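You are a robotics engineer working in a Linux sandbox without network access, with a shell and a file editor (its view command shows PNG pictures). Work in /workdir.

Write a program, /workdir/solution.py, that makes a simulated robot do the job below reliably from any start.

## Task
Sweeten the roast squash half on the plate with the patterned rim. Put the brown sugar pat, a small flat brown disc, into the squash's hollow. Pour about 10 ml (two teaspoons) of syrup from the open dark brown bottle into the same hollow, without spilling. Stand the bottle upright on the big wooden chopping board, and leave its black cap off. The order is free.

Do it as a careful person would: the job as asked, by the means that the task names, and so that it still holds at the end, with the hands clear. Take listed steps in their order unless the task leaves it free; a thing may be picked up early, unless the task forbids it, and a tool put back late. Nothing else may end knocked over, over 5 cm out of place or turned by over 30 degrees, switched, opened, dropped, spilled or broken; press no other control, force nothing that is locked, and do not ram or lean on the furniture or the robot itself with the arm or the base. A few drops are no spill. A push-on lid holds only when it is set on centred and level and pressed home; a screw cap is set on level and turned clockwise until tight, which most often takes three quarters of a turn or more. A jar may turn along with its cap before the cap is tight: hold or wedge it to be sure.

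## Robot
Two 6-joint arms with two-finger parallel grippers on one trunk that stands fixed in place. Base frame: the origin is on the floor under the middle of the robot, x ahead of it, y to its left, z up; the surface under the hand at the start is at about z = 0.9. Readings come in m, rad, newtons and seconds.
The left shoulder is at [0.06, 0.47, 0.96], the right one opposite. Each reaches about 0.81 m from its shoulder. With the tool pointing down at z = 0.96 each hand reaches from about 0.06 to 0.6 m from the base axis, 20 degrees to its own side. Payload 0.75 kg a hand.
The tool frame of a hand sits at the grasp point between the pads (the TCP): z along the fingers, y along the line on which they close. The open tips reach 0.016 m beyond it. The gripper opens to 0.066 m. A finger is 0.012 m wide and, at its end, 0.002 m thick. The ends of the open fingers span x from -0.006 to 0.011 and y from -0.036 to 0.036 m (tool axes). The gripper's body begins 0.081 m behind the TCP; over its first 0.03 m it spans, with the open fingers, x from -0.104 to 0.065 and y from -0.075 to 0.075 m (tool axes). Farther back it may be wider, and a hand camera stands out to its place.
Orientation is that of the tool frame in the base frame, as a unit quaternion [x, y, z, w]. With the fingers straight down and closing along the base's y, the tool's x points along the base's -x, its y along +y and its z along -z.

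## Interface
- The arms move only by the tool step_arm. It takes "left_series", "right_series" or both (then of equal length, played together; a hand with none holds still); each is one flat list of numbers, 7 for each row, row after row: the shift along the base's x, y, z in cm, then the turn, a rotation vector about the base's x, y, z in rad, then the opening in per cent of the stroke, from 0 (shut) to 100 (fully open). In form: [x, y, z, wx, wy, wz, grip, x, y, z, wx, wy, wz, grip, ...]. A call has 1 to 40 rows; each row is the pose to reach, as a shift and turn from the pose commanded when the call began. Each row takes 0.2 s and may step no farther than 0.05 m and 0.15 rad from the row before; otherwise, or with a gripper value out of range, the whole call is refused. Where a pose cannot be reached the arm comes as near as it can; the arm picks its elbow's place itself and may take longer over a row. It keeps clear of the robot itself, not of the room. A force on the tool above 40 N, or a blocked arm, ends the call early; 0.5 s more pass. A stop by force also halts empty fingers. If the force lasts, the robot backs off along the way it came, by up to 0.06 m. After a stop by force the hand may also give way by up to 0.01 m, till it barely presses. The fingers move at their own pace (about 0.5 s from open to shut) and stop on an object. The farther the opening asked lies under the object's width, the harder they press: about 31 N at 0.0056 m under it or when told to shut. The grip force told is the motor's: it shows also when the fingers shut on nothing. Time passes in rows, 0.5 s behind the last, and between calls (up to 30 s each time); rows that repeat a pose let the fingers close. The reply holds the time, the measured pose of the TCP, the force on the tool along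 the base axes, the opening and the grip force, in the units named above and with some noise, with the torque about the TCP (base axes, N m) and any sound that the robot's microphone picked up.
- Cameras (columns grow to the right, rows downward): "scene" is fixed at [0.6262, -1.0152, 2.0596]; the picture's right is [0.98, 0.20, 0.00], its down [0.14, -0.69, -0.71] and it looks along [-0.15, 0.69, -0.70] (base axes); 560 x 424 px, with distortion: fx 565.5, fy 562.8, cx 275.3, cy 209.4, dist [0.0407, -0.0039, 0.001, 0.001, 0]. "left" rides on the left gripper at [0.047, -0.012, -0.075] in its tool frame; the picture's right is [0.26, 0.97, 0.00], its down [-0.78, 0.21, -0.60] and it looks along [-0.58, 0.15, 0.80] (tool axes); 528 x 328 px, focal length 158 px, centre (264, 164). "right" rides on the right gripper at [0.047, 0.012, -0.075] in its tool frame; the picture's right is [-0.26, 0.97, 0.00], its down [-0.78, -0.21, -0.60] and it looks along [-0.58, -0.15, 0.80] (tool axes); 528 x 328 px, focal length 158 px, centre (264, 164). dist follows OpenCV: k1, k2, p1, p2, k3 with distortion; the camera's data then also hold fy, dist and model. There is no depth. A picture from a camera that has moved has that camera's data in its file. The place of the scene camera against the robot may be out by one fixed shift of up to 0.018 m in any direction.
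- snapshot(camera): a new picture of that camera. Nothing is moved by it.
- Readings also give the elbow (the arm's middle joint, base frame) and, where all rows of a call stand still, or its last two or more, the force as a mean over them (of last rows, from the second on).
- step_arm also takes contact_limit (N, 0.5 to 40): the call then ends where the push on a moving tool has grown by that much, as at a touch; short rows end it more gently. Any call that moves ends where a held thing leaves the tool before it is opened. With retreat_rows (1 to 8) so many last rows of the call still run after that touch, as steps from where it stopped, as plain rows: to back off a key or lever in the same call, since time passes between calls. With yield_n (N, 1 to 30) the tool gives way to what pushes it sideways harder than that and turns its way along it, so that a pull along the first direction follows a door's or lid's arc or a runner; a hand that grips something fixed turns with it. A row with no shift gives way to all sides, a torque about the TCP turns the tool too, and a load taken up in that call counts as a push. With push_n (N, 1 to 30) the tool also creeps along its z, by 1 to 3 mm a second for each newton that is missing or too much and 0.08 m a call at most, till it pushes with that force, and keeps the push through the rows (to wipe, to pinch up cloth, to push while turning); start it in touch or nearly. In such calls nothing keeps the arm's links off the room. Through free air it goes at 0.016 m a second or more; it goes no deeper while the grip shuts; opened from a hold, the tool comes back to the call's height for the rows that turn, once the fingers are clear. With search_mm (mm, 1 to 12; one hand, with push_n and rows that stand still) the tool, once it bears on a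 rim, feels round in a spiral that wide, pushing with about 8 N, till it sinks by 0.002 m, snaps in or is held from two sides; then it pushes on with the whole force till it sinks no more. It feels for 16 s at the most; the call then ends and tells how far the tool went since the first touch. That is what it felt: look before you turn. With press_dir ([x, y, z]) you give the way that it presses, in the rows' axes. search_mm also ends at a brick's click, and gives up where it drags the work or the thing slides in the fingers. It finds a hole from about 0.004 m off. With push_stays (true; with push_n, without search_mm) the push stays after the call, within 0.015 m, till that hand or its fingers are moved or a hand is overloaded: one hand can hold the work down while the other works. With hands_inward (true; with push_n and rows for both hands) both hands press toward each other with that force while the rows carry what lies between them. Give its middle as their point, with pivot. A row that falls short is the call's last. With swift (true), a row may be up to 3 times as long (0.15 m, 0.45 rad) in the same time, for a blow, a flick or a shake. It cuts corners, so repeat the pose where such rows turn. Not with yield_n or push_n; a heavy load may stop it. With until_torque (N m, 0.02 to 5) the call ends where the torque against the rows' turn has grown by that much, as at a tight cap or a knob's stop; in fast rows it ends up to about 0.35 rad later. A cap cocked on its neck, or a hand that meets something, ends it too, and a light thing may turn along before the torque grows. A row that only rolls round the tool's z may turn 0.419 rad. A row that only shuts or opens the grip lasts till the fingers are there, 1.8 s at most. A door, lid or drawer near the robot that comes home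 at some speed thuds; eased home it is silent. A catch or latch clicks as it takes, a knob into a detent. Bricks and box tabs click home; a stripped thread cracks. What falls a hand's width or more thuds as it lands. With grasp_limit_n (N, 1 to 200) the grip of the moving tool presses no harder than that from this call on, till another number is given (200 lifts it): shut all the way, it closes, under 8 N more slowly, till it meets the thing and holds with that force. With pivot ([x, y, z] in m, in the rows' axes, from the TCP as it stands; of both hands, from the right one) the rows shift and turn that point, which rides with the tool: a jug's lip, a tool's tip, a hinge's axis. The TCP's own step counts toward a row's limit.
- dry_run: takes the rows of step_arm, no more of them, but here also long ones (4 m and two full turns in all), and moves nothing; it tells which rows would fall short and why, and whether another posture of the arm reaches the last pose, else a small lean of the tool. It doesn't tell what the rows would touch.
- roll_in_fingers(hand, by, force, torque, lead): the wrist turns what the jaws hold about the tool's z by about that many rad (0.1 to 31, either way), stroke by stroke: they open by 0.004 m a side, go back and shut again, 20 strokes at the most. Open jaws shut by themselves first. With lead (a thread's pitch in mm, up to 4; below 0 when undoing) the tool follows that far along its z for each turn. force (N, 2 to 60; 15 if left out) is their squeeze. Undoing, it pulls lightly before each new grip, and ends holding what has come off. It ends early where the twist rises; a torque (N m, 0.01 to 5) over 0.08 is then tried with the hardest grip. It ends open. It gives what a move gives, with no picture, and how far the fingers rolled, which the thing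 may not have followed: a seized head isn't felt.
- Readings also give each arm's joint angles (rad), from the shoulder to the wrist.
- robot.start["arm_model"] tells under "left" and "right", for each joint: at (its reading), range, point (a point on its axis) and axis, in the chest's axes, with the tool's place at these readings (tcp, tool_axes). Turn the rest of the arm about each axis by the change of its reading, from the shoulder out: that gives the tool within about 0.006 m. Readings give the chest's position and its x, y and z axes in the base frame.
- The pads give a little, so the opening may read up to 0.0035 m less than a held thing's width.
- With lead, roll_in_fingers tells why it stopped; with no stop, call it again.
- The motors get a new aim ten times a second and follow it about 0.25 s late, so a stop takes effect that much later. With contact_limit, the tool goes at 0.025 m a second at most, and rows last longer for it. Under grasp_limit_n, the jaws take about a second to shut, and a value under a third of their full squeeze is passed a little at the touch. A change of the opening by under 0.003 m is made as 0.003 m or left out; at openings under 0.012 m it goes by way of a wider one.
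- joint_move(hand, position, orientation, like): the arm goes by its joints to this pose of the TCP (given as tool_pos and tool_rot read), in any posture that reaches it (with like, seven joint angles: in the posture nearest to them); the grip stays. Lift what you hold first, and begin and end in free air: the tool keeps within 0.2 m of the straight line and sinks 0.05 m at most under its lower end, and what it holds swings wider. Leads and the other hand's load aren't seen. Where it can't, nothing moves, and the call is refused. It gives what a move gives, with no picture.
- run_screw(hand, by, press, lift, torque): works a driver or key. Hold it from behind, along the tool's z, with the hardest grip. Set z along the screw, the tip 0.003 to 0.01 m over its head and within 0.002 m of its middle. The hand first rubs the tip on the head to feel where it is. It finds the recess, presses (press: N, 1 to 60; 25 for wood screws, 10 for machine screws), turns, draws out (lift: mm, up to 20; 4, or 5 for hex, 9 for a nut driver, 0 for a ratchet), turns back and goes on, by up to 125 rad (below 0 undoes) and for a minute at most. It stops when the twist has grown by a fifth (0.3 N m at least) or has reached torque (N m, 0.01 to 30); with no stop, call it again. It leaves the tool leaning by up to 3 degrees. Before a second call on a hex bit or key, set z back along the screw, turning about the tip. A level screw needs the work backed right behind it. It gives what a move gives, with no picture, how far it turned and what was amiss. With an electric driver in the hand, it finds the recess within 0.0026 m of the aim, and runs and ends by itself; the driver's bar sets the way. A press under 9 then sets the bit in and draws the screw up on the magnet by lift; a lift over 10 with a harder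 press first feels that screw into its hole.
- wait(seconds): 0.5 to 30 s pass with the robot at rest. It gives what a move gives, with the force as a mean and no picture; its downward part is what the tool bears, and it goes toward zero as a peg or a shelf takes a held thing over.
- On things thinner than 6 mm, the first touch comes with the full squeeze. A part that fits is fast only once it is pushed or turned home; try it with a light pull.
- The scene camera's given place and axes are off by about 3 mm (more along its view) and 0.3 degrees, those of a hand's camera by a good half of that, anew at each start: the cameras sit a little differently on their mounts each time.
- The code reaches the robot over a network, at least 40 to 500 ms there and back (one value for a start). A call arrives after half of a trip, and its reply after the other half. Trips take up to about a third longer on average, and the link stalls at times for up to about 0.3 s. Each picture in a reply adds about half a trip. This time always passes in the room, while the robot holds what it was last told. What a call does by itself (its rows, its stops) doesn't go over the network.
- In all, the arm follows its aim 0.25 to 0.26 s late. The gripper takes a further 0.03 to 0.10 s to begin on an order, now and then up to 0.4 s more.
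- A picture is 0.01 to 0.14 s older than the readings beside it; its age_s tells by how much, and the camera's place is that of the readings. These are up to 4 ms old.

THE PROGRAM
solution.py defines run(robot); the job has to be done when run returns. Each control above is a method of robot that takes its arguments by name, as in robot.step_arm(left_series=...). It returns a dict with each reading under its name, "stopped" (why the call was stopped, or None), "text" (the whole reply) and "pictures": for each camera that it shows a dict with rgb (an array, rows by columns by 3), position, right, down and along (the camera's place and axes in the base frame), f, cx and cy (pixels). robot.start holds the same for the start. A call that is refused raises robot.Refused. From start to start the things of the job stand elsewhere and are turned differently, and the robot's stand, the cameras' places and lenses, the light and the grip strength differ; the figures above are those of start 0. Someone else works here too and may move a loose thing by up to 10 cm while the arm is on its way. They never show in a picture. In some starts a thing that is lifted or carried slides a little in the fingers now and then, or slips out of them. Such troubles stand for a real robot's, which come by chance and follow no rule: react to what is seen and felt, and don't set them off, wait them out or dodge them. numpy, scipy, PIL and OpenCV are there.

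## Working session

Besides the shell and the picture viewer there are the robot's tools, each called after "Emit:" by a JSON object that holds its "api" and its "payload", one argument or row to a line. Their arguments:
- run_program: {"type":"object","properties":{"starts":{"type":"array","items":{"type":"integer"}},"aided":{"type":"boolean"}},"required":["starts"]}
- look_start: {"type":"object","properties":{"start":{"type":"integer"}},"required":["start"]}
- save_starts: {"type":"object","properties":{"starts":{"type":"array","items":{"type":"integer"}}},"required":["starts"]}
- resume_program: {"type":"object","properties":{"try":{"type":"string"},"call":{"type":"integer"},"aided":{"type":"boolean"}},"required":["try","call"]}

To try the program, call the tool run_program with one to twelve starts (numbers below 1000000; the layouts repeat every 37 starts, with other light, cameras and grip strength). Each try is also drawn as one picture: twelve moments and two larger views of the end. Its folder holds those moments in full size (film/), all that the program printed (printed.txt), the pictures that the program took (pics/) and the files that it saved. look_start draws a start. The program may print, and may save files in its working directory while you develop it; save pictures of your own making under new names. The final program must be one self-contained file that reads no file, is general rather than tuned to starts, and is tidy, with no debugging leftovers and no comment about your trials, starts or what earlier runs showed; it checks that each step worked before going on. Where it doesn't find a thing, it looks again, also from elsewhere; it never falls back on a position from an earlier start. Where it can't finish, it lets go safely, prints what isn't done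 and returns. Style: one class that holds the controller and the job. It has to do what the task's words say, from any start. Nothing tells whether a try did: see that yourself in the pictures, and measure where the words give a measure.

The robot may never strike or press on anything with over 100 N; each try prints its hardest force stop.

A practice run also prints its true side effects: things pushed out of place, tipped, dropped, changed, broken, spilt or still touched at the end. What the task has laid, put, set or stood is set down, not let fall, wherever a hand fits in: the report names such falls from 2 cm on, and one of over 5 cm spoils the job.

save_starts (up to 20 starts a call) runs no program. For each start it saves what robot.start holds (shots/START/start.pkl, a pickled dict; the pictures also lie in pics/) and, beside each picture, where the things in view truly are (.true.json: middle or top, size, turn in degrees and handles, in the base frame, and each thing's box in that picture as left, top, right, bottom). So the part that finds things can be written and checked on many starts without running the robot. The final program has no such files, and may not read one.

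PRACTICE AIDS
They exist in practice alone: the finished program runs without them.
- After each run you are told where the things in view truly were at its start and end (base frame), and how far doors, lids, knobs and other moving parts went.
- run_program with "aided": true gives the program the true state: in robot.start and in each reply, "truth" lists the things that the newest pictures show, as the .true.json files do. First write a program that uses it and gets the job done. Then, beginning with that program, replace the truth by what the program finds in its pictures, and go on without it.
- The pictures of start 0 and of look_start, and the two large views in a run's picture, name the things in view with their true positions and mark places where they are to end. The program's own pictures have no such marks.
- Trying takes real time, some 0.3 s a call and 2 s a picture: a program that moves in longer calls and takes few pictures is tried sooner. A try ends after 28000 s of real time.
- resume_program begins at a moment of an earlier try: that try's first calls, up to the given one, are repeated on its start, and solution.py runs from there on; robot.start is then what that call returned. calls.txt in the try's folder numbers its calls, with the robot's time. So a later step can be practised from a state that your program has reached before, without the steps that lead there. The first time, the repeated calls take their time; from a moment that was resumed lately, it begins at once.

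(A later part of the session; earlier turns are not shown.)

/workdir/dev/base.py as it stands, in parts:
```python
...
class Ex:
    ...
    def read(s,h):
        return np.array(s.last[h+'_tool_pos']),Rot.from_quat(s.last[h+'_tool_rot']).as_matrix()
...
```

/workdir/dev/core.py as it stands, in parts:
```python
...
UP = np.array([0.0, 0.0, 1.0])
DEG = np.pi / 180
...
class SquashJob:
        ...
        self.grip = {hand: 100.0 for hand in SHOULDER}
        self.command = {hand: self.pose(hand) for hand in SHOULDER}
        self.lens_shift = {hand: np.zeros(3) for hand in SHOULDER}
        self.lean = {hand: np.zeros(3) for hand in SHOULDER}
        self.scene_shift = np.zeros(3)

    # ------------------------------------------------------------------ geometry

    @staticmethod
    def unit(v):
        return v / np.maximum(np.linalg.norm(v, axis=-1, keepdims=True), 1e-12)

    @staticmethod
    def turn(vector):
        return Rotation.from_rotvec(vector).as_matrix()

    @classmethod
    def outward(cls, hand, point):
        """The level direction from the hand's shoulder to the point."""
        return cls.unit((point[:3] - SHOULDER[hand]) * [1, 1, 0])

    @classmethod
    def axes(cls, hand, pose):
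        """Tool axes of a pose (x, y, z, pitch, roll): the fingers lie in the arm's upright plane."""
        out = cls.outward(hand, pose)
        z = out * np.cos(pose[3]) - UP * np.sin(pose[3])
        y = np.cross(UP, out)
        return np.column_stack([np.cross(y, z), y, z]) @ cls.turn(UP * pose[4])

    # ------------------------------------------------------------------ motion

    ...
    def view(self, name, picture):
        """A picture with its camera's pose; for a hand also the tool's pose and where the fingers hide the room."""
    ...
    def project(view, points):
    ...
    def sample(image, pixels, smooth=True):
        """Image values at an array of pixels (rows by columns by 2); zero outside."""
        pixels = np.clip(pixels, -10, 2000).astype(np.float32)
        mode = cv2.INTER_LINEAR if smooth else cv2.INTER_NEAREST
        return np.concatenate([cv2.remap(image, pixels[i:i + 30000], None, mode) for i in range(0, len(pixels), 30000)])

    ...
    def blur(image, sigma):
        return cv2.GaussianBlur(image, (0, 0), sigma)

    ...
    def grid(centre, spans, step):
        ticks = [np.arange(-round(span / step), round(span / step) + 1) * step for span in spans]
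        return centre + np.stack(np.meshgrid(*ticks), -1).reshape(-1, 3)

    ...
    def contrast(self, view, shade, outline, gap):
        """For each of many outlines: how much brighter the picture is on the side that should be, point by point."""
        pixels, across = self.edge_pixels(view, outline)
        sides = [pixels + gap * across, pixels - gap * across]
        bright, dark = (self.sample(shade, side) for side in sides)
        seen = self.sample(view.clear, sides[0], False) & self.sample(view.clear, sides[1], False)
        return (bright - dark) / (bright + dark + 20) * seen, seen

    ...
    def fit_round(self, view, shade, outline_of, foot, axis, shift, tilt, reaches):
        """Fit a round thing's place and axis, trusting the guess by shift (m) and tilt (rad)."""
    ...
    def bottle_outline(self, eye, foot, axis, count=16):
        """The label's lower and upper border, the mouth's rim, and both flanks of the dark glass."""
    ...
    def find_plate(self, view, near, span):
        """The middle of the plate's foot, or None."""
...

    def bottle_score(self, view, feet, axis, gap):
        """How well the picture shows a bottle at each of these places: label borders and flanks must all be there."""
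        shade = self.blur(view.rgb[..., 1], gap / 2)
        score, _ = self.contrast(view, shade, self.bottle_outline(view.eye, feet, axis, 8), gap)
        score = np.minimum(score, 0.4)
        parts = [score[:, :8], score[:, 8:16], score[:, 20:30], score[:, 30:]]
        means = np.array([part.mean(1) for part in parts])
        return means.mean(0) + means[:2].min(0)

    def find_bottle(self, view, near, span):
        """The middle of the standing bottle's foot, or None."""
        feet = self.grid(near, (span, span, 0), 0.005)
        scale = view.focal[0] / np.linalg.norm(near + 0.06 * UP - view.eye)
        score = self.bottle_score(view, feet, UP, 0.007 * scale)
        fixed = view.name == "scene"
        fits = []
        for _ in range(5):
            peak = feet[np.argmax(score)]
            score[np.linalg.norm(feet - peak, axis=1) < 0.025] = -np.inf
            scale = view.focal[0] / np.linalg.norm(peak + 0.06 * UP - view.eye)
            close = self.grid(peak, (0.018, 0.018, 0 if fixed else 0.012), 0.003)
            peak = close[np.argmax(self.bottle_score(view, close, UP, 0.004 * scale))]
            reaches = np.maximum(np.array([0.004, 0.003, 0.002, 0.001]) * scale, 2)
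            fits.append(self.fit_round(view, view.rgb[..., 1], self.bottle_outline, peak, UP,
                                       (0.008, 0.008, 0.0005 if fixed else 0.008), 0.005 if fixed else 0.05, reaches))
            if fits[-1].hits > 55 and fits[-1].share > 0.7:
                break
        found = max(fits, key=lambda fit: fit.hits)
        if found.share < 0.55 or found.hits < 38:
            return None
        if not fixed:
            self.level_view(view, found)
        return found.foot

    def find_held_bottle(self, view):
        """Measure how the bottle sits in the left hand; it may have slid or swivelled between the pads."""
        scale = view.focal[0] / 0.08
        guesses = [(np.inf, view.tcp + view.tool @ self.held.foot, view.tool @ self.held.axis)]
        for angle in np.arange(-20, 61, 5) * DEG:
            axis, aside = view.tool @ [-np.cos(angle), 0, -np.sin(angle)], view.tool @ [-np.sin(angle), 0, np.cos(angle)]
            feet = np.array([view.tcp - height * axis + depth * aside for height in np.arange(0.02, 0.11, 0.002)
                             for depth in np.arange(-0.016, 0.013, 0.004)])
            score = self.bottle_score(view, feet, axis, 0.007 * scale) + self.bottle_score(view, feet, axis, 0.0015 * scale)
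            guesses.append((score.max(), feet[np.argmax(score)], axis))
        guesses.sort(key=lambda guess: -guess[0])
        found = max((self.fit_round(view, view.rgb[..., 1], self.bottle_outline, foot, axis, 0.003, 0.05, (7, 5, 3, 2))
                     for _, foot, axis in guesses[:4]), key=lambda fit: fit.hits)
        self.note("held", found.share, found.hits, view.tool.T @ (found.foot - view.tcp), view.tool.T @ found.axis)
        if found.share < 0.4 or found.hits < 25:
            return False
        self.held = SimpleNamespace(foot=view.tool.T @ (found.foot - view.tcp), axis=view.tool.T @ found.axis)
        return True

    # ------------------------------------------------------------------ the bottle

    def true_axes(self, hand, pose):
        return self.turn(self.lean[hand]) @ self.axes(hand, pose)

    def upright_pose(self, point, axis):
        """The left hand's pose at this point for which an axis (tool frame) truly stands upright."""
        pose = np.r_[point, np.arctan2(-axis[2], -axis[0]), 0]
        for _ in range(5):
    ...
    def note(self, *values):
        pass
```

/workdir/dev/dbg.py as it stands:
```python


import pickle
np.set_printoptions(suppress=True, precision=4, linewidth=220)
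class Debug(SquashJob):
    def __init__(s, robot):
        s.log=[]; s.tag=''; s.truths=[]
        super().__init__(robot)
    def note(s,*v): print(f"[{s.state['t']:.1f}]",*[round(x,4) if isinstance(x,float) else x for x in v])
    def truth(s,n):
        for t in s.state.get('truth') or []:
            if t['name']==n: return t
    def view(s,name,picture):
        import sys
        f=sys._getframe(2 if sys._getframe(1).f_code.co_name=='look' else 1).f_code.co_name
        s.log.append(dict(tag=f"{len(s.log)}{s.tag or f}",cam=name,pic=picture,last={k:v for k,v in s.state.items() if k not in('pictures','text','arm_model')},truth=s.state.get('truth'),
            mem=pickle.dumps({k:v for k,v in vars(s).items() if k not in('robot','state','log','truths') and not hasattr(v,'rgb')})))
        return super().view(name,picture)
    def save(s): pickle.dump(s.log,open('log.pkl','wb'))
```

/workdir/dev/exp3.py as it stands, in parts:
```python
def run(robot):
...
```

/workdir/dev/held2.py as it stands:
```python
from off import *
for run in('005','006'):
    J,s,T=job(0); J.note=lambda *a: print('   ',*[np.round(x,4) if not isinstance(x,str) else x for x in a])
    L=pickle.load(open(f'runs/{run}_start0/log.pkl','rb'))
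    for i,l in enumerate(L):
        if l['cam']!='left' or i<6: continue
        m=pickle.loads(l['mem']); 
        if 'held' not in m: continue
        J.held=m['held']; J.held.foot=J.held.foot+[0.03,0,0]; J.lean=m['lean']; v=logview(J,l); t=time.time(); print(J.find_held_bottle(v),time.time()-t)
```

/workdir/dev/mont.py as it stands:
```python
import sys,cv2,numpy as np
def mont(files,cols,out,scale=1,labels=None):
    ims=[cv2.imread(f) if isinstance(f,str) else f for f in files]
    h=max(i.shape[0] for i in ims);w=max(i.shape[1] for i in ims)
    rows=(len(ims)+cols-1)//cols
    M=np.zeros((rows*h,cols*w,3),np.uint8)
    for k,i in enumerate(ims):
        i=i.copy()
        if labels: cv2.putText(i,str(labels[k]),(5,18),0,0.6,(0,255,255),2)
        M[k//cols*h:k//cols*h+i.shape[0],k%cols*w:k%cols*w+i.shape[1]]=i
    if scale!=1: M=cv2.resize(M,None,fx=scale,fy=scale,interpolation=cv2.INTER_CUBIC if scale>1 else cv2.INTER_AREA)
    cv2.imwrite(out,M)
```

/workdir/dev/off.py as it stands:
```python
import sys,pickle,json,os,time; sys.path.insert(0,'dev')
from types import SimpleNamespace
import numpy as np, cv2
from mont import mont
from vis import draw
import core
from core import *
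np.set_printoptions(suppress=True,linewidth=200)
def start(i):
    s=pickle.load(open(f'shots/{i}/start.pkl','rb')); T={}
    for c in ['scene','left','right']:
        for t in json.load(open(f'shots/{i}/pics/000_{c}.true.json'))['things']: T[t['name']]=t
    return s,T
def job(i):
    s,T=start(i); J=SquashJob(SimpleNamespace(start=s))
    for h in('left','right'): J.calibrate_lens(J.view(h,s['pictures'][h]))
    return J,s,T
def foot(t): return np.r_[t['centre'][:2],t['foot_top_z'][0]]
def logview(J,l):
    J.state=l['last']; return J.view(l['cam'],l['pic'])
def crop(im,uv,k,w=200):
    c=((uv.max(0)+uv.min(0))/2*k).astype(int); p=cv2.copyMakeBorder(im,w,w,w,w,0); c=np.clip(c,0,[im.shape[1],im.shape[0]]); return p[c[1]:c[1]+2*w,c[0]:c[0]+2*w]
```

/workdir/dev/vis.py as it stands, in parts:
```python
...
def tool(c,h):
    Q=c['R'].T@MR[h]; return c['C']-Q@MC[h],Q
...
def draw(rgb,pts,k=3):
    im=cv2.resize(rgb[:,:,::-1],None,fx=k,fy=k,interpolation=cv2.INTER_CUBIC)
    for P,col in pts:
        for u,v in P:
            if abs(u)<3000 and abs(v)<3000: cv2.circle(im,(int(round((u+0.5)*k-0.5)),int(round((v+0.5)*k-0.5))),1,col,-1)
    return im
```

```bash
cd /workdir; python3 - <<'EOF'
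s=open('dev/core.py').read()
i=s.index("    def find_held_bottle"); j=s.index("    # ------------------------------------------------------------------ the bottle")
s=s[:i]+'''    def find_held_bottle(self, view):
        """Measure how the bottle sits in the left hand; it may have slid or swivelled between the pads."""
        shade = self.bottle_shade(view, 0.06)
        guesses = []
        for angle in np.arange(-20, 61, 4) * DEG:
            axis, aside = view.tool @ [-np.cos(angle), 0, -np.sin(angle)], view.tool @ [-np.sin(angle), 0, np.cos(angle)]
            feet = np.array([view.tcp - height * axis + depth * aside for height in np.arange(0.02, 0.11, 0.002)
                             for depth in np.arange(-0.016, 0.013, 0.002)])
            score = self.bottle_score(view, shade, feet, axis, 5)
            guesses.append((score.max(), feet[np.argmax(score)], axis))
        guesses.sort(key=lambda guess: -guess[0])
        guesses.insert(0, (0, view.tcp + view.tool @ self.held.foot, view.tool @ self.held.axis))
        found = max((self.fit_round(view, shade, self.bottle_outline, foot, axis, 0.003, 0.05, (8, 6, 4, 3, 2))
                     for _, foot, axis in guesses[:5]), key=lambda fit: fit.hits)
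        self.note("held", found.share, found.hits, view.tool.T @ (found.foot - view.tcp), view.tool.T @ found.axis)
        if found.share < 0.4 or found.hits < 25:
            return False
        self.held = SimpleNamespace(foot=view.tool.T @ (found.foot - view.tcp), axis=view.tool.T @ found.axis)
        return True

'''+s[j:]
i=s.index("    def bottle_score"); j=s.index("    def find_bottle")
s=s[:i]+'''    @staticmethod
    def bottle_shade(view, distance):
        """The picture's green, with the label's print and stripes wiped out."""
        size = 2 * int(0.0025 * view.focal[0] / distance) + 1
        return cv2.morphologyEx(view.rgb[..., 1], cv2.MORPH_CLOSE, cv2.getStructuringElement(cv2.MORPH_ELLIPSE, (size, size)))

    def bottle_score(self, view, shade, feet, axis, gap):
        """How well the picture shows a bottle at each of these places: label borders and flanks must all be there."""
        score, _ = self.contrast(view, self.blur(shade, gap / 2), self.bottle_outline(view.eye, feet, axis, 8), gap)
        score = np.minimum(score, 0.4)
        parts = [score[:, :8], score[:, 8:16], score[:, 20:30], score[:, 30:]]
        means = np.array([part.mean(1) for part in parts])
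        return means.mean(0) + means[:2].min(0)

'''+s[j:]
s=s.replace("score = self.bottle_score(view, feet, UP, 0.007 * scale)","score = self.bottle_score(view, view.rgb[..., 1], feet, UP, 0.007 * scale)")
s=s.replace("""            peak = close[np.argmax(self.bottle_score(view, close, UP, 0.004 * scale))]""","""            shade = self.bottle_shade(view, view.focal[0] / scale)
            peak = close[np.argmax(self.bottle_score(view, shade, close, UP, 0.004 * scale))]""")
s=s.replace("fits.append(self.fit_round(view, view.rgb[..., 1], self.bottle_outline","fits.append(self.fit_round(view, shade, self.bottle_outline")
open('dev/core.py','w').write(s)
s=open('dev/dbg.py').read()
s=s.replace("and not hasattr(v,'rgb')","and not hasattr(v,'rgb') and not callable(v)")
open('dev/dbg.py','w').write(s)
EOF
python3 dev/held2.py; cat > dev/t1.py <<'EOF'
from off import *
for i in range(20):
    J,s,T=job(i); v=J.view('scene',s['pictures']['scene']); t=time.time()
    p=J.find_plate(v,np.array([0.45,0,0.9]),0.35); t1=time.time()
    if p is not None: J.scene_shift[2]=0.9-p[2]; v=J.view('scene',s['pictures']['scene'])
    b=J.find_bottle(v,np.array([0.45,0.1,0.9]),0.35)
    print(i,None if p is None else ((p-foot(T['patterned plate']))*1e3).round(1),None if b is None else ((b-foot(T['maple syrup bottle']))*1e3).round(1),round(t1-t,2),round(time.time()-t1,2))
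EOF
python3 dev/t1.py
```

```text
    held 0.5714 44 [0.0625 0.0004 0.0181] [-0.9368 -0.0013 -0.3497]
True 0.81231689453125
    held 0.5733 43 [0.0624 0.0002 0.0193] [-0.9275  0.0014 -0.3737]
True 0.926703691482544
    held 0.6053 46 [ 0.0625 -0.      0.0189] [-0.9288  0.0078 -0.3703]
True 0.76572585105896
    held 0.5921 45 [0.0624 0.0002 0.0193] [-0.9277  0.0049 -0.3732]
True 0.740821123123169
    held 0.5132 39 [0.0625 0.0003 0.0192] [-0.9286  0.0061 -0.3709]
True 0.8752486705780029
    held 0.5867 44 [0.0627 0.0007 0.0187] [-0.9316 -0.0068 -0.3634]
True 1.076448678970337
    held 0.527 39 [0.0632 0.0008 0.0181] [-0.9238 -0.0078 -0.3827]
True 0.9019227027893066
    held 0.5921 45 [0.0629 0.0001 0.0173] [-0.9386 -0.0011 -0.345 ]
True 0.7174878120422363
    held 0.5733 43 [0.0628 0.0003 0.0184] [-0.9305 -0.003  -0.3662]
True 0.782203197479248
0 [ 3.3 10.4  8.5] [ 3.2 11.7 -0. ] 0.35 0.62
1 [-7.6 -2.   1. ] [-7.4 -3.1 -0.1] 0.29 0.49
2 [-3.1 -6.8 -1.3] [-2.6 -5.6 -0. ] 0.36 0.77
3 [ 8.  -0.3  1.6] [ 7.   1.3 -0. ] 0.37 0.63
4 [-6.5  9.1  4.9] [-6.9 10.9 -0. ] 0.37 0.72
5 [ 2.3  5.  -1.2] [ 3.3  7.2 -0. ] 0.35 0.64
6 [ 8.3 -4.8  8.2] [ 9.9 -4.2 -0. ] 0.36 0.55
7 [-7.1  9.2  3.3] [-5.6 10.4 -0. ] 0.29 0.5
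8 [-4.3 10.2  4.4] [-4.3 13.9 -0. ] 0.26 0.45
9 [-6.9  7.1 -1.4] [-6.  8. -0.] 0.29 0.76
10 [ -9.7 -10.2  -1. ] [-10.1  -8.7  -0. ] 0.35 0.58
11 [-3.7  7.6  6.1] [-3.8  8.9 -0. ] 0.26 0.47
12 [8.1 5.7 6.2] [ 9.1  8.1 -0. ] 0.28 0.67
13 [-6.4  9.6 -1.9] [-8.4 12.  -0. ] 0.27 0.51
14 [ 3.6 -8.   1.7] [ 3.  -7.3 -0.1] 0.26 0.51
15 [-0.1 -0.7  4.8] [-0.3  0.8 -0. ] 0.37 0.62
16 [-10.2   2.6  -1.2] [-11.6   4.2  -0. ] 0.26 0.53
17 [ 2.1  3.4 -1.1] [ 3.4  4.  -0. ] 0.36 0.65
18 [  1.9 -10.8   3.8] [  3.2 -10.1  -0. ] 0.3 0.52
19 [ 9.8 -0.7 10.9] [11.9  0.8 -0.1] 0.37 0.75
```

```bash
cd /workdir; cat dev/core.py dev/dbg.py dev/exp3.py > solution.py
```

```text
(no output)
```

Emit:
{"api": "run_program", "payload": {
  "starts": [0,2],
  "aided": true
}}

```text
start 0: the program crashed; ended at 26 s after 24 calls; force stops 0; side effects: none; picture: runs/010_start0/film.png
truly, at the start (base frame, m): brown sugar pat middle [0.281, -0.401, 0.905], turned -172.0 degrees; squash top [0.41, -0.1, 0.919], turned -90.0 degrees; maple syrup bottle middle [0.435, 0.129, 0.975], turned -25.0 degrees; roast squash half middle [0.406, -0.107, 0.927], turned -90.0 degrees; butcher block board middle [0.774, 0.433, 0.919], turned -90.0 degrees; patterned plate middle [0.41, -0.1, 0.913], turned -90.0 degrees; syrup bottle cap middle [0.45, 0.25, 0.909], turned -90.0 degrees; steel vanilla cup middle [0.615, 0.182, 0.953], turned -90.0 degrees; mug middle [0.66, -0.16, 0.947], turned 110.0 degrees
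truly, at the end (base frame, m): brown sugar pat middle [0.281, -0.401, 0.905], turned -172.0 degrees; squash top [0.41, -0.1, 0.919], turned -90.0 degrees; maple syrup bottle middle [0.435, 0.129, 0.975], turned -25.0 degrees; roast squash half middle [0.406, -0.107, 0.927], turned -90.0 degrees; butcher block board middle [0.774, 0.433, 0.919], turned -90.0 degrees; syrup bottle cap middle [0.45, 0.25, 0.909], turned -90.0 degrees; steel vanilla cup middle [0.615, 0.182, 0.953], turned -90.0 degrees; patterned plate middle [0.41, -0.1, 0.913], turned -90.0 degrees; cinnamon stick middle [0.603, 0.337, 0.942], turned -148.0 degrees; tasting spoon middle [0.73, 0.178, 0.945], turned 3.0 degrees; mug middle [0.66, -0.16, 0.947], turned 110.0 degrees; steel peppercorn cup middle [0.805, 0.06, 0.923], turned -90.0 degrees; whole nutmeg middle [0.843, 0.175, 0.949], turned -82.0 degrees; nutmeg dish middle [0.855, 0.175, 0.949], turned -90.0 degrees; dial middle [0.825, -0.045, 0.948], turned to 0.0 degrees (shut 0.0, open 355.0); spice grater middle [0.576, 0.525, 0.947], turned -93.0 degrees
truly, parts that move: top baking cabinet drawer slides from 0 (shut) to 475 (open) mm: 0 at the start, 0 to 0 on the way, 0 at the end; dial turns from 0 (shut) to 355 (open) degrees: 0 at the start, 0 to 0 on the way, 0 at the end
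take 0.052 False 0.066 0.0
Traceback (most recent call last):
  File "solution.py", line 488, in run
    ok=e.find_held_bottle(e.look('left')); o+=[ok,round(np.degrees(np.arctan2(-e.held.axis[2],-e.held.axis[0])),1),round(-1e3*e.held.foot@e.held.axis,1),e.truth('maple syrup bottle')['tilt']]
  File "solution.py", line 395, in find_held_bottle
    guesses.insert(0, (0, view.tcp + view.tool @ self.held.foot, view.tool @ self.held.axis))
                                                 ^^^^^^^^^
AttributeError: 'Debug' object has no attribute 'held'

start 2: the program ran to its end; ended at 305 s after 110 calls; force stops 0; side effects: none; picture: runs/010_start2/film.png
truly, at the start (base frame, m): brown sugar pat middle [0.28, -0.336, 0.905], turned 69.0 degrees; squash top [0.41, -0.05, 0.919], turned -90.0 degrees; maple syrup bottle middle [0.484, 0.22, 0.975], turned -1.0 degrees; roast squash half middle [0.406, -0.057, 0.927], turned -90.0 degrees; butcher block board middle [0.774, 0.483, 0.919], turned -90.0 degrees; patterned plate middle [0.41, -0.05, 0.913], turned -90.0 degrees; syrup bottle cap middle [0.45, 0.3, 0.909], turned -90.0 degrees; top baking cabinet drawer middle [0.477, -0.42, 0.779], slid to 0.0 (shut 0.0, open 0.475); steel vanilla cup middle [0.615, 0.232, 0.953], turned -90.0 degrees
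truly, at the end (base frame, m): brown sugar pat middle [0.28, -0.336, 0.905], turned 69.0 degrees; squash top [0.41, -0.05, 0.919], turned -90.0 degrees; maple syrup bottle middle [0.484, 0.218, 0.975], turned -1.0 degrees; roast squash half middle [0.406, -0.057, 0.927], turned -90.0 degrees; butcher block board middle [0.774, 0.483, 0.919], turned -90.0 degrees; syrup bottle cap middle [0.45, 0.3, 0.909], turned -90.0 degrees; steel vanilla cup middle [0.615, 0.232, 0.953], turned -90.0 degrees; cinnamon stick middle [0.603, 0.387, 0.942], turned -148.0 degrees; patterned plate middle [0.41, -0.05, 0.913], turned -90.0 degrees; tasting spoon middle [0.73, 0.228, 0.945], turned 3.0 degrees; spice grater middle [0.576, 0.575, 0.947], turned -93.0 degrees; steel peppercorn cup middle [0.805, 0.11, 0.923], turned -90.0 degrees; whole nutmeg middle [0.843, 0.225, 0.949], turned -82.0 degrees
truly, parts that move: top baking cabinet drawer slides from 0 (shut) to 475 (open) mm: 0 at the start, 0 to 0 on the way, 0 at the end
take 0.052 True 0.0515 32.7
0 [True, np.float64(21.4), np.float64(52.2), 1, True, np.float64(21.2), np.float64(52.3), 1] 0.0515 32.8
15 [True, np.float64(20.9), np.float64(52.4), 16, True, np.float64(20.8), np.float64(52.4), 15] 0.0515 33.0
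30 [True, np.float64(19.4), np.float64(53.0), 30, True, np.float64(19.0), np.float64(53.2), 30] 0.0515 33.0
45 [True, np.float64(19.9), np.float64(52.7), 46, True, np.float64(19.5), np.float64(52.8), 46] 0.0515 33.1
60 [True, np.float64(20.7), np.float64(52.4), 61, True, np.float64(20.4), np.float64(52.5), 61] 0.0515 33.2
70 [True, np.float64(20.5), np.float64(52.4), 71, True, np.float64(20.4), np.float64(52.4), 71] 0.0515 33.2
0 [True, np.float64(19.1), np.float64(52.8), 3, True, np.float64(19.2), np.float64(52.7), 3] 0.0515 33.2
{'name': 'maple syrup bottle', 'centre': [0.485, 0.219, 0.975], 'size': [0.056, 0.056, 0.15], 'yaw': -1.0, 'tilt': 0, 'foot_top_z': [0.9, 1.05]}
take 0.065 False 0.0659 0.0
0 [False, np.float64(19.2), np.float64(52.7), 0, False, np.float64(19.2), np.float64(52.7), 0] 0.0659 0.1
15 [False, np.float64(19.2), np.float64(52.7), 0, False, np.float64(19.2), np.float64(52.7), 0] 0.0659 0.0
30 [False, np.float64(19.2), np.float64(52.7), 0, False, np.float64(19.2), np.float64(52.7), 0] 0.0659 0.1
45 [False, np.float64(19.2), np.float64(52.7), 0, False, np.float64(19.2), np.float64(52.7), 0] 0.0659 0.1
60 [False, np.float64(19.2), np.float64(52.7), 0, False, np.float64(19.2), np.float64(52.7), 0] 0.0659 0.1
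70 [False, np.float64(19.2), np.float64(52.7), 0, False, np.float64(19.2), np.float64(52.7), 0] 0.0659 0.1
0 [True, np.float64(27.9), np.float64(102.5), 0, False, np.float64(27.9), np.float64(102.5), 0] 0.0659 0.1
{'name': 'maple syrup bottle', 'centre': [0.484, 0.218, 0.975], 'size': [0.056, 0.056, 0.15], 'yaw': -1.0, 'tilt': 0, 'foot_top_z': [0.9, 1.05]}
```

```bash
cd /workdir; cat > dev/fb.py <<'EOF'
from off import *
ims=[];lab=[]
for run,st in(('010_start0',0),('010_start2',2)):
    J,s,T=job(st)
    L=pickle.load(open(f'runs/{run}/log.pkl','rb'))
    for i,l in enumerate(L):
        if 'take' not in l['tag']: continue
        m=pickle.loads(l['mem']); J.lean=m['lean']; v=logview(J,l)
        tb=foot([t for t in l['truth'] if 'maple' in t['name']][0])
        fits=[]; fr=J.fit_round
        def spy(*a,**k):
            f=fr(*a,**k); fits.append((round(f.share,2),int(f.hits),(f.foot*1e3).round())); return f
        J.fit_round=spy; b=J.find_bottle(v,tb,0.12); J.fit_round=fr
        print(run,l['tag'],np.round(l['last']['left_tool_pos'],3),tb,b,np.degrees(J.lean['left']).round(1),fits)
        uv=J.project(v,J.bottle_outline(v.eye,b if b is not None else tb,UP)[0])
        ims.append(draw(l['pic']['rgb'],[(uv,(0,255,0) if b is not None else (0,0,255))],1)); lab.append(run[-1]+l['tag'])
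mont(ims,3,'dev/m0.png',labels=lab)
EOF
python3 dev/fb.py
```

```text
010_start0 2take_bottle [0.346 0.21  1.012] [0.435 0.129 0.9  ] [0.42929923 0.11511623 0.89684656] [-0.6  1.7  0. ] [(np.float64(0.78), 64, array([433., 116., 898.]))]
010_start0 3take_bottle [0.383 0.16  0.957] [0.435 0.129 0.9  ] [0.42759209 0.11254481 0.90018034] [-0.7  1.3  0. ] [(np.float64(0.73), 60, array([427., 113., 900.]))]
010_start0 4take_bottle [0.406 0.134 0.952] [0.435 0.129 0.9  ] [0.42810166 0.11407116 0.90072903] [-0.6  1.2  0. ] [(np.float64(0.71), 58, array([428., 114., 901.]))]
010_start0 5take_bottle [0.42  0.123 0.952] [0.435 0.129 0.9  ] [0.4278461  0.11534887 0.90099449] [-0.8  1.1  0. ] [(np.float64(0.55), 45, array([428., 115., 901.])), (np.float64(0.57), 47, array([428., 115., 901.])), (np.float64(0.16), 11, array([392., 103., 901.])), (np.float64(0.57), 47, array([428., 115., 901.])), (np.float64(0.23), 19, array([464.,  71., 897.]))]
010_start0 6take_bottle [0.43  0.112 0.954] [0.435 0.129 0.9  ] None [-0.7  1.1  0. ] [(np.float64(0.49), 40, array([428., 115., 901.])), (np.float64(0.49), 40, array([428., 115., 901.])), (np.float64(0.33), 27, array([508.,  93., 906.])), (np.float64(0.13), 10, array([410., 100., 900.])), (np.float64(0.28), 22, array([519.,  88., 905.]))]
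010_start2 2take_bottle [0.38  0.281 1.012] [0.484 0.22  0.9  ] [0.48590173 0.21213315 0.8935002 ] [-0.6  1.2  0. ] [(np.float64(0.76), 62, array([488., 213., 895.]))]
010_start2 3take_bottle [0.431 0.245 0.955] [0.484 0.22  0.9  ] [0.48548572 0.20998958 0.89939827] [-0.9 -0.4  0. ] [(np.float64(0.82), 67, array([484., 210., 898.]))]
010_start2 4take_bottle [0.458 0.227 0.952] [0.484 0.22  0.9  ] [0.48537014 0.21080179 0.89924542] [-0.1  0.3  0. ] [(np.float64(0.73), 60, array([486., 210., 900.]))]
010_start2 5take_bottle [0.476 0.217 0.951] [0.484 0.22  0.9  ] [0.48500647 0.21100365 0.89972213] [0.5 0.6 0. ] [(np.float64(0.7), 57, array([483., 212., 899.])), (np.float64(0.68), 56, array([483., 212., 899.])), (np.float64(0.14), 10, array([466., 256., 903.])), (np.float64(0.71), 58, array([485., 210., 900.]))]
010_start2 6take_bottle [0.489 0.21  0.952] [0.484 0.22  0.9  ] [0.48450691 0.21166574 0.90016712] [0.5 0.4 0. ] [(np.float64(0.57), 47, array([484., 212., 900.])), (np.float64(0.2), 16, array([622., 109., 909.])), (np.float64(0.23), 19, array([571., 143., 890.])), (np.float64(0.26), 21, array([575., 140., 889.])), (np.float64(0.27), 20, array([601., 105., 908.]))]
010_start2 22take_bottle [0.378 0.281 1.021] [0.485 0.219 0.9  ] [0.48645418 0.21130262 0.89327697] [-0.6  1.1  0. ] [(np.float64(0.77), 63, array([488., 214., 893.]))]
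010_start2 23take_bottle [0.431 0.244 0.968] [0.485 0.219 0.9  ] [0.48599651 0.20881675 0.89857907] [-1.  -0.4  0. ] [(np.float64(0.82), 67, array([484., 209., 897.]))]
010_start2 24take_bottle [0.46  0.225 0.964] [0.485 0.219 0.9  ] [0.48539779 0.21053191 0.89852825] [-0.6  0.1  0. ] [(np.float64(0.71), 58, array([486., 210., 899.]))]
010_start2 25take_bottle [0.475 0.216 0.962] [0.485 0.219 0.9  ] [0.48496351 0.21079644 0.89886645] [0.  0.5 0. ] [(np.float64(0.72), 59, array([486., 210., 899.]))]
010_start2 26take_bottle [0.489 0.209 0.964] [0.485 0.219 0.9  ] None [0.  0.5 0. ] [(np.float64(0.52), 43, array([484., 212., 899.])), (np.float64(0.37), 30, array([490., 206., 904.])), (np.float64(0.52), 43, array([483., 212., 899.])), (np.float64(0.23), 19, array([542., 166., 888.])), (np.float64(0.12), 9, array([473., 194., 900.]))]
```

View /workdir/dev/m0.png

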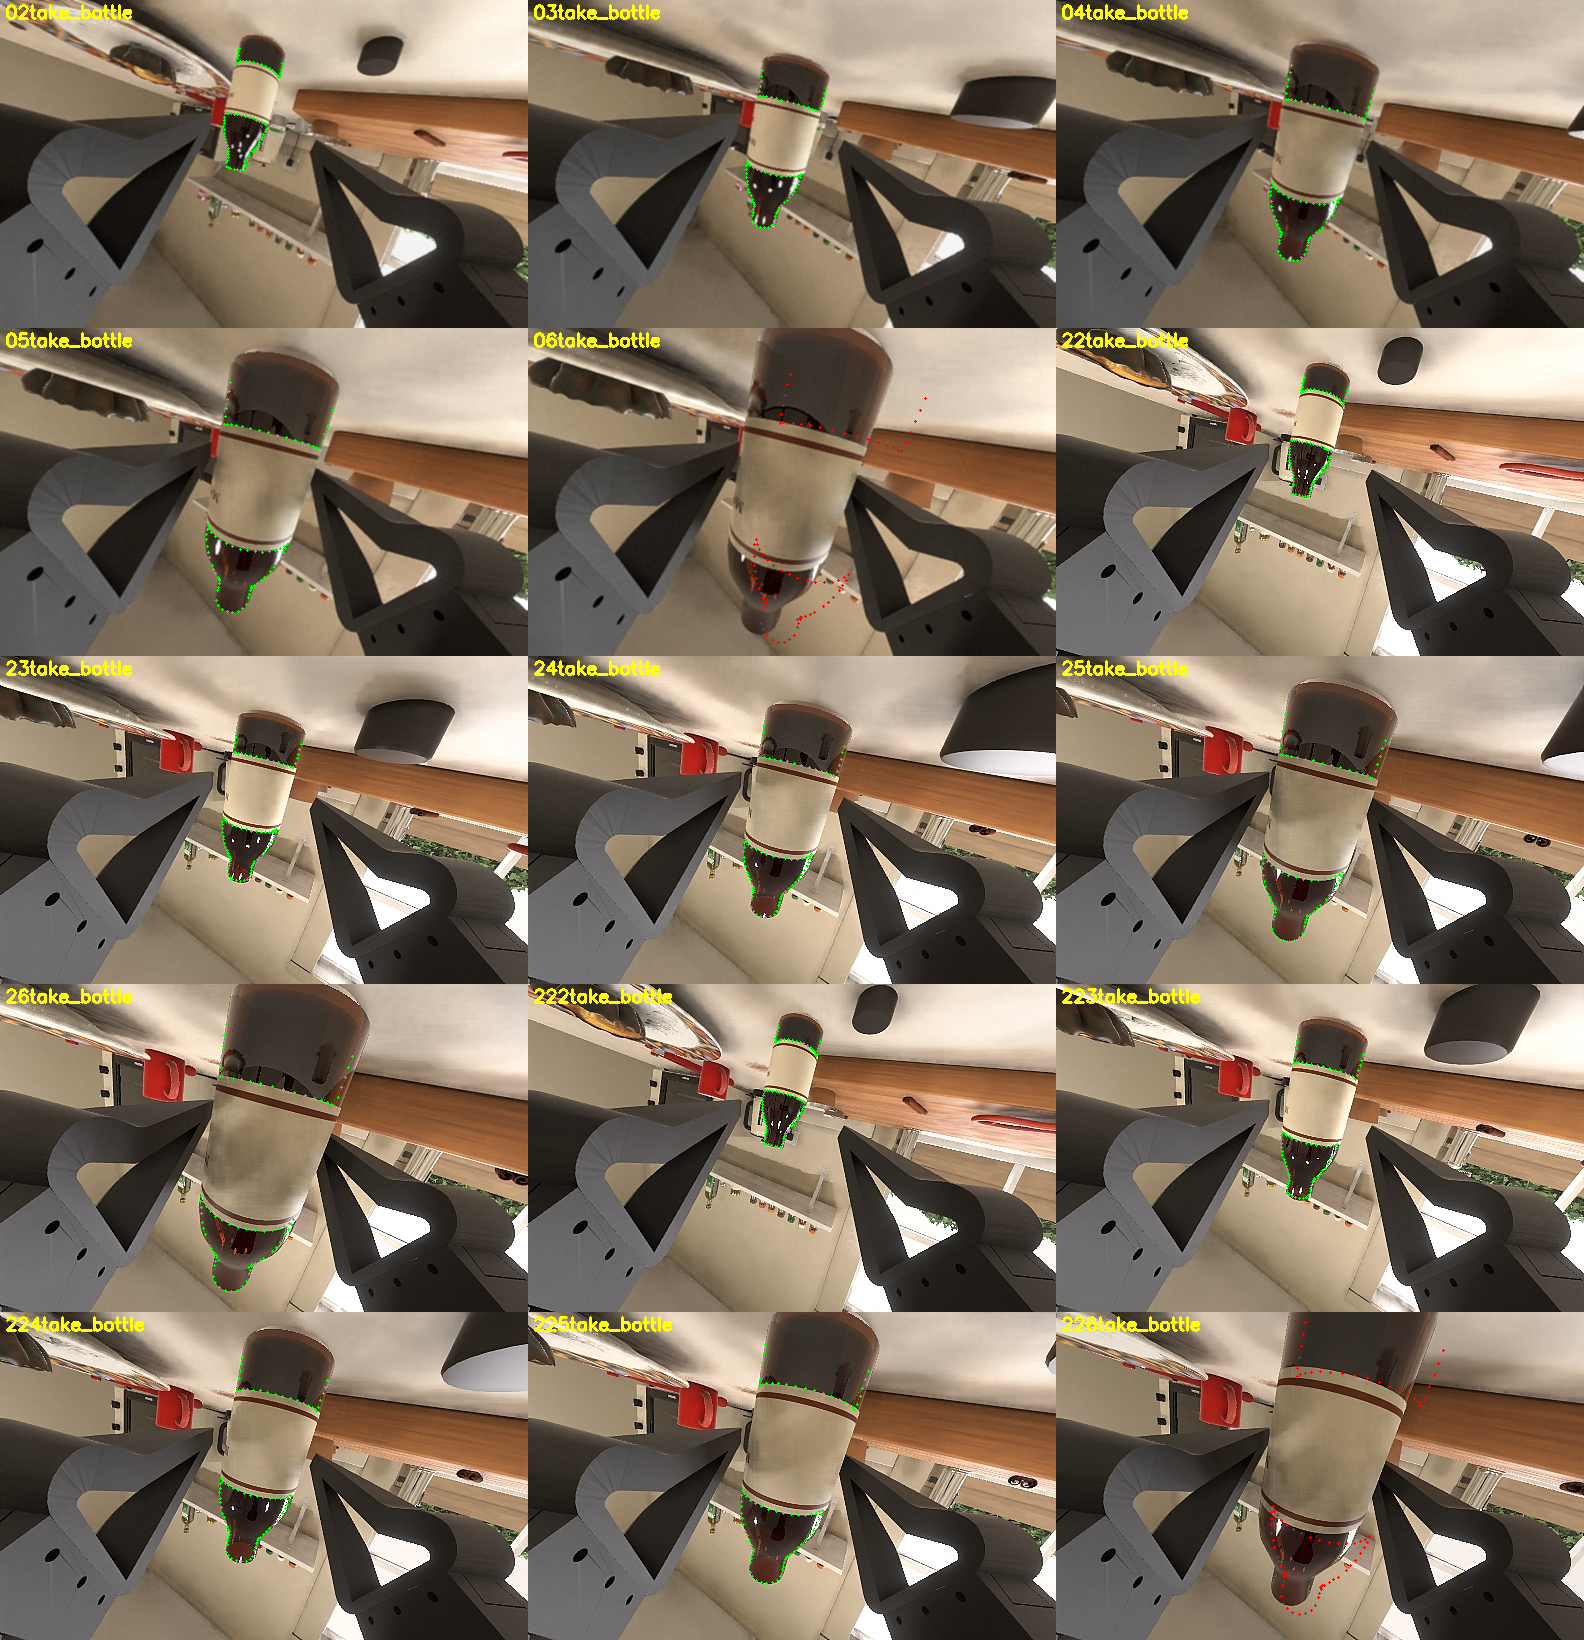

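```bash
cd /workdir; cat > dev/b1.py <<'EOF'
from off import *
J,s,T=job(0)
for h in('left','right'):
    m=s['arm_model'][h]; print(h,{k:v for k,v in m.items() if k!='joints'} if isinstance(m,dict) else '')
    for j in (m['joints'] if isinstance(m,dict) and 'joints' in m else []): print('  ',j)
ims=[];lab=[]
for i in range(20):
    J,s,T=job(i); v=J.view('scene',s['pictures']['scene'])
    g=J.grid(np.array([0.72,0.42,0.938]),(0.36,0.45,0),0.0025).reshape(361,289,3)
    im=J.sample(v.rgb,J.project(v,g)).astype(np.uint8)[::-1,:,::-1].copy()
    b=T.get('butcher block board')
    ims.append(im); lab.append(f"{i} {b and b['yaw']}")
    if i in(3,5,6,11,12,13,15): print(i,b['centre'],[(n,t['centre'],t['size']) for n,t in T.items() if 'mill' in n or 'card' in n or 'sign' in n])
mont(ims,5,'dev/m0.png',labels=lab)
EOF
python3 dev/b1.py
```

```text
left {'at': [1.04022, 0.19391, 0.0, 1.02556, 0.0014, 1.93243, 1.03952], 'range': [[-3.05433, 3.05433], [-1.81514, 1.22173], [0.0, 0.0], [0.03491, 3.10669], [-3.05433, 3.05433], [-1.8326, 2.19911], [-3.05433, 3.05433]], 'point': [[0.06, 0.47, -0.048], [0.06, 0.47, 0.0], [0.06, 0.47, 0.0], [0.1188, 0.3698, 0.2829], [0.2139, 0.2078, 0.3518], [0.2614, 0.1268, 0.3862], [0.2607, 0.1277, 0.2814]], 'axis': [[0.0, 0.0, -1.0], [0.8625, 0.5061, 0.0], [0.0, 0.0, 0.0], [0.8625, 0.5061, 0.0], [-0.4752, 0.8098, -0.3442], [0.8627, 0.5057, -0.0013], [0.0063, -0.0081, 0.9999]], 'slides': [False, False, False, False, False, False, False], 'tcp': [0.2602, 0.1284, 0.1864], 'tool_axes': [[-1.0, 0.0003, 0.0055], [0.0004, 1.0, 0.0081], [-0.0055, 0.0081, -1.0]]}
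right {'at': [1.0458, 0.29409, 0.0, 0.88471, 0.0, 1.97659, 1.04458], 'range': [[-3.05433, 3.05433], [-1.81514, 1.22173], [0.0, 0.0], [0.03491, 3.10669], [-3.05433, 3.05433], [-1.8326, 2.19911], [-3.05433, 3.05433]], 'point': [[0.06, -0.47, -0.0481], [0.06, -0.47, 0.0], [0.06, -0.47, 0.0], [0.1321, -0.3454, 0.2699], [0.2248, -0.1855, 0.3463], [0.2711, -0.1055, 0.3845], [0.2704, -0.1068, 0.2798]], 'axis': [[0.0, 0.0, 1.0], [-0.8654, 0.5012, 0.0], [0.0, 0.0, 0.0], [-0.8654, 0.5012, 0.0], [0.4631, 0.7997, 0.3821], [-0.8654, 0.5012, 0.0], [-0.0068, -0.0118, -0.9999]], 'slides': [False, False, False, False, False, False, False], 'tcp': [0.2698, -0.1079, 0.1848], 'tool_axes': [[-1.0, -0.0004, 0.006], [-0.0005, 0.9999, -0.0118], [-0.006, -0.0118, -0.9999]]}
3 [0.782, 0.398, 0.919] [('sign card', [0.595, 0.271, 0.938], [0.26, 0.086, 0.0])]
5 [0.739, 0.483, 0.919] [('sign card', [0.566, 0.338, 0.938], [0.26, 0.086, 0.0])]Traceback (most recent call last):
  File "/workdir/dev/b1.py", line 13, in <module>
    if i in(3,5,6,11,12,13,15): print(i,b['centre'],[(n,t['centre'],t['size']) for n,t in T.items() if 'mill' in n or 'card' in n or 'sign' in n])
                                                                    ~^^^^^^^^
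KeyError: 'size'
```

View /workdir/dev/m0.png

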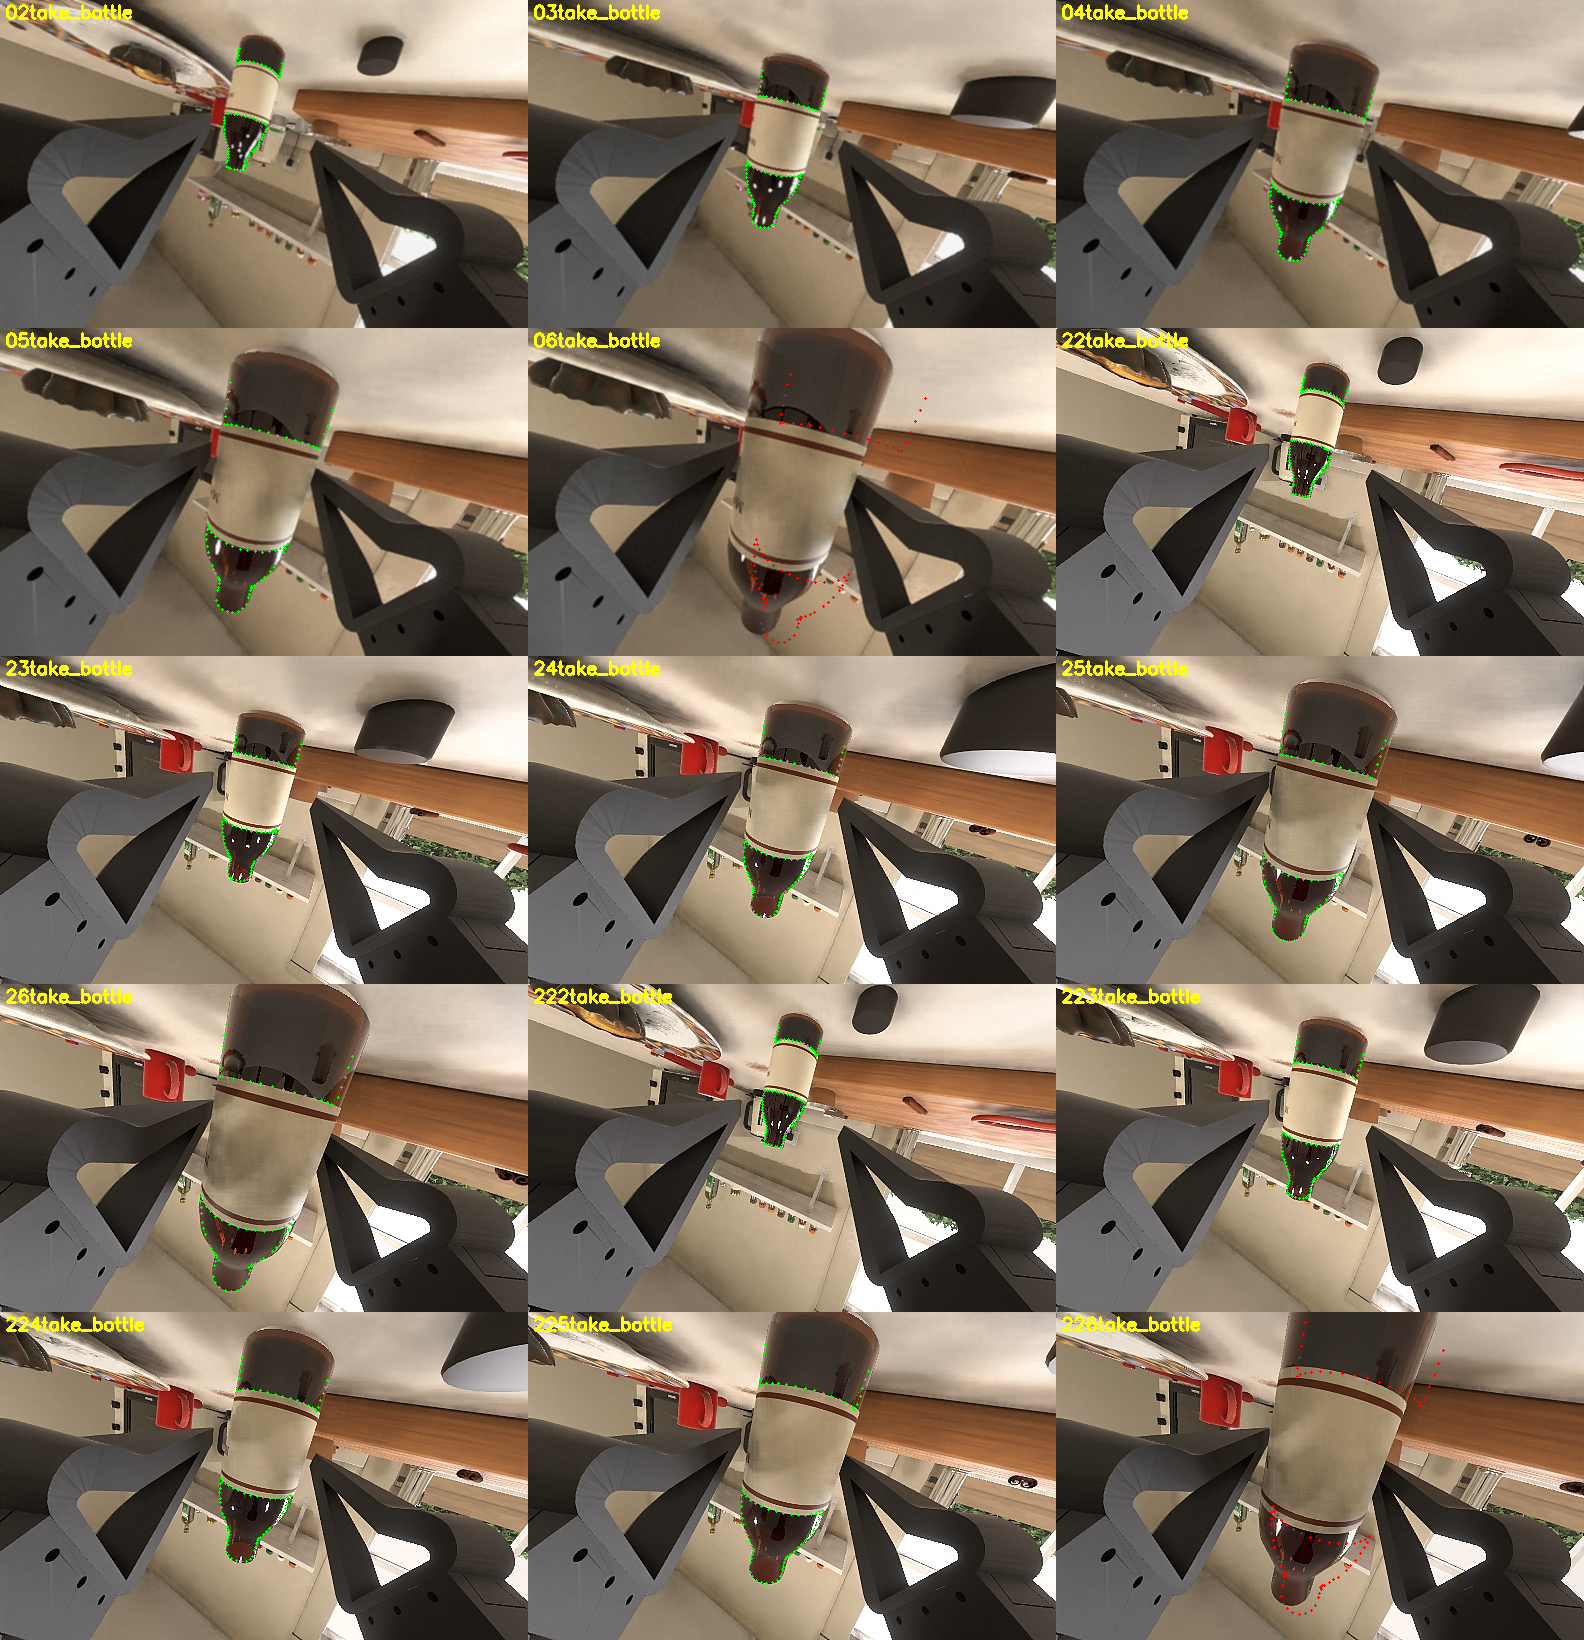

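```bash
cd /workdir; sed -i "s/t\['size'\])/t.get('size'))/" dev/b1.py; python3 dev/b1.py | tail -7
```

```text
3 [0.782, 0.398, 0.919] [('sign card', [0.595, 0.271, 0.938], [0.26, 0.086, 0.0])]
5 [0.739, 0.483, 0.919] [('sign card', [0.566, 0.338, 0.938], [0.26, 0.086, 0.0])]
6 [0.77, 0.447, 0.919] [('sign card', [0.601, 0.297, 0.938], [0.26, 0.086, 0.0]), ('pepper mill plunger', [0.572, 0.451, 1.13], None), ('pepper mill barrel', [0.572, 0.451, 1.064], [0.055, 0.055, 0.111])]
11 [0.809, 0.446, 0.919] [('sign card', [0.626, 0.313, 0.938], [0.26, 0.086, 0.0]), ('pepper mill plunger', [0.613, 0.47, 1.13], None), ('pepper mill barrel', [0.613, 0.47, 1.064], [0.055, 0.055, 0.111]), ('mill crank', [0.656, 0.437, 1.061], None)]
12 [0.803, 0.495, 0.919] []
13 [0.787, 0.448, 0.919] []
15 [0.819, 0.409, 0.919] []
```

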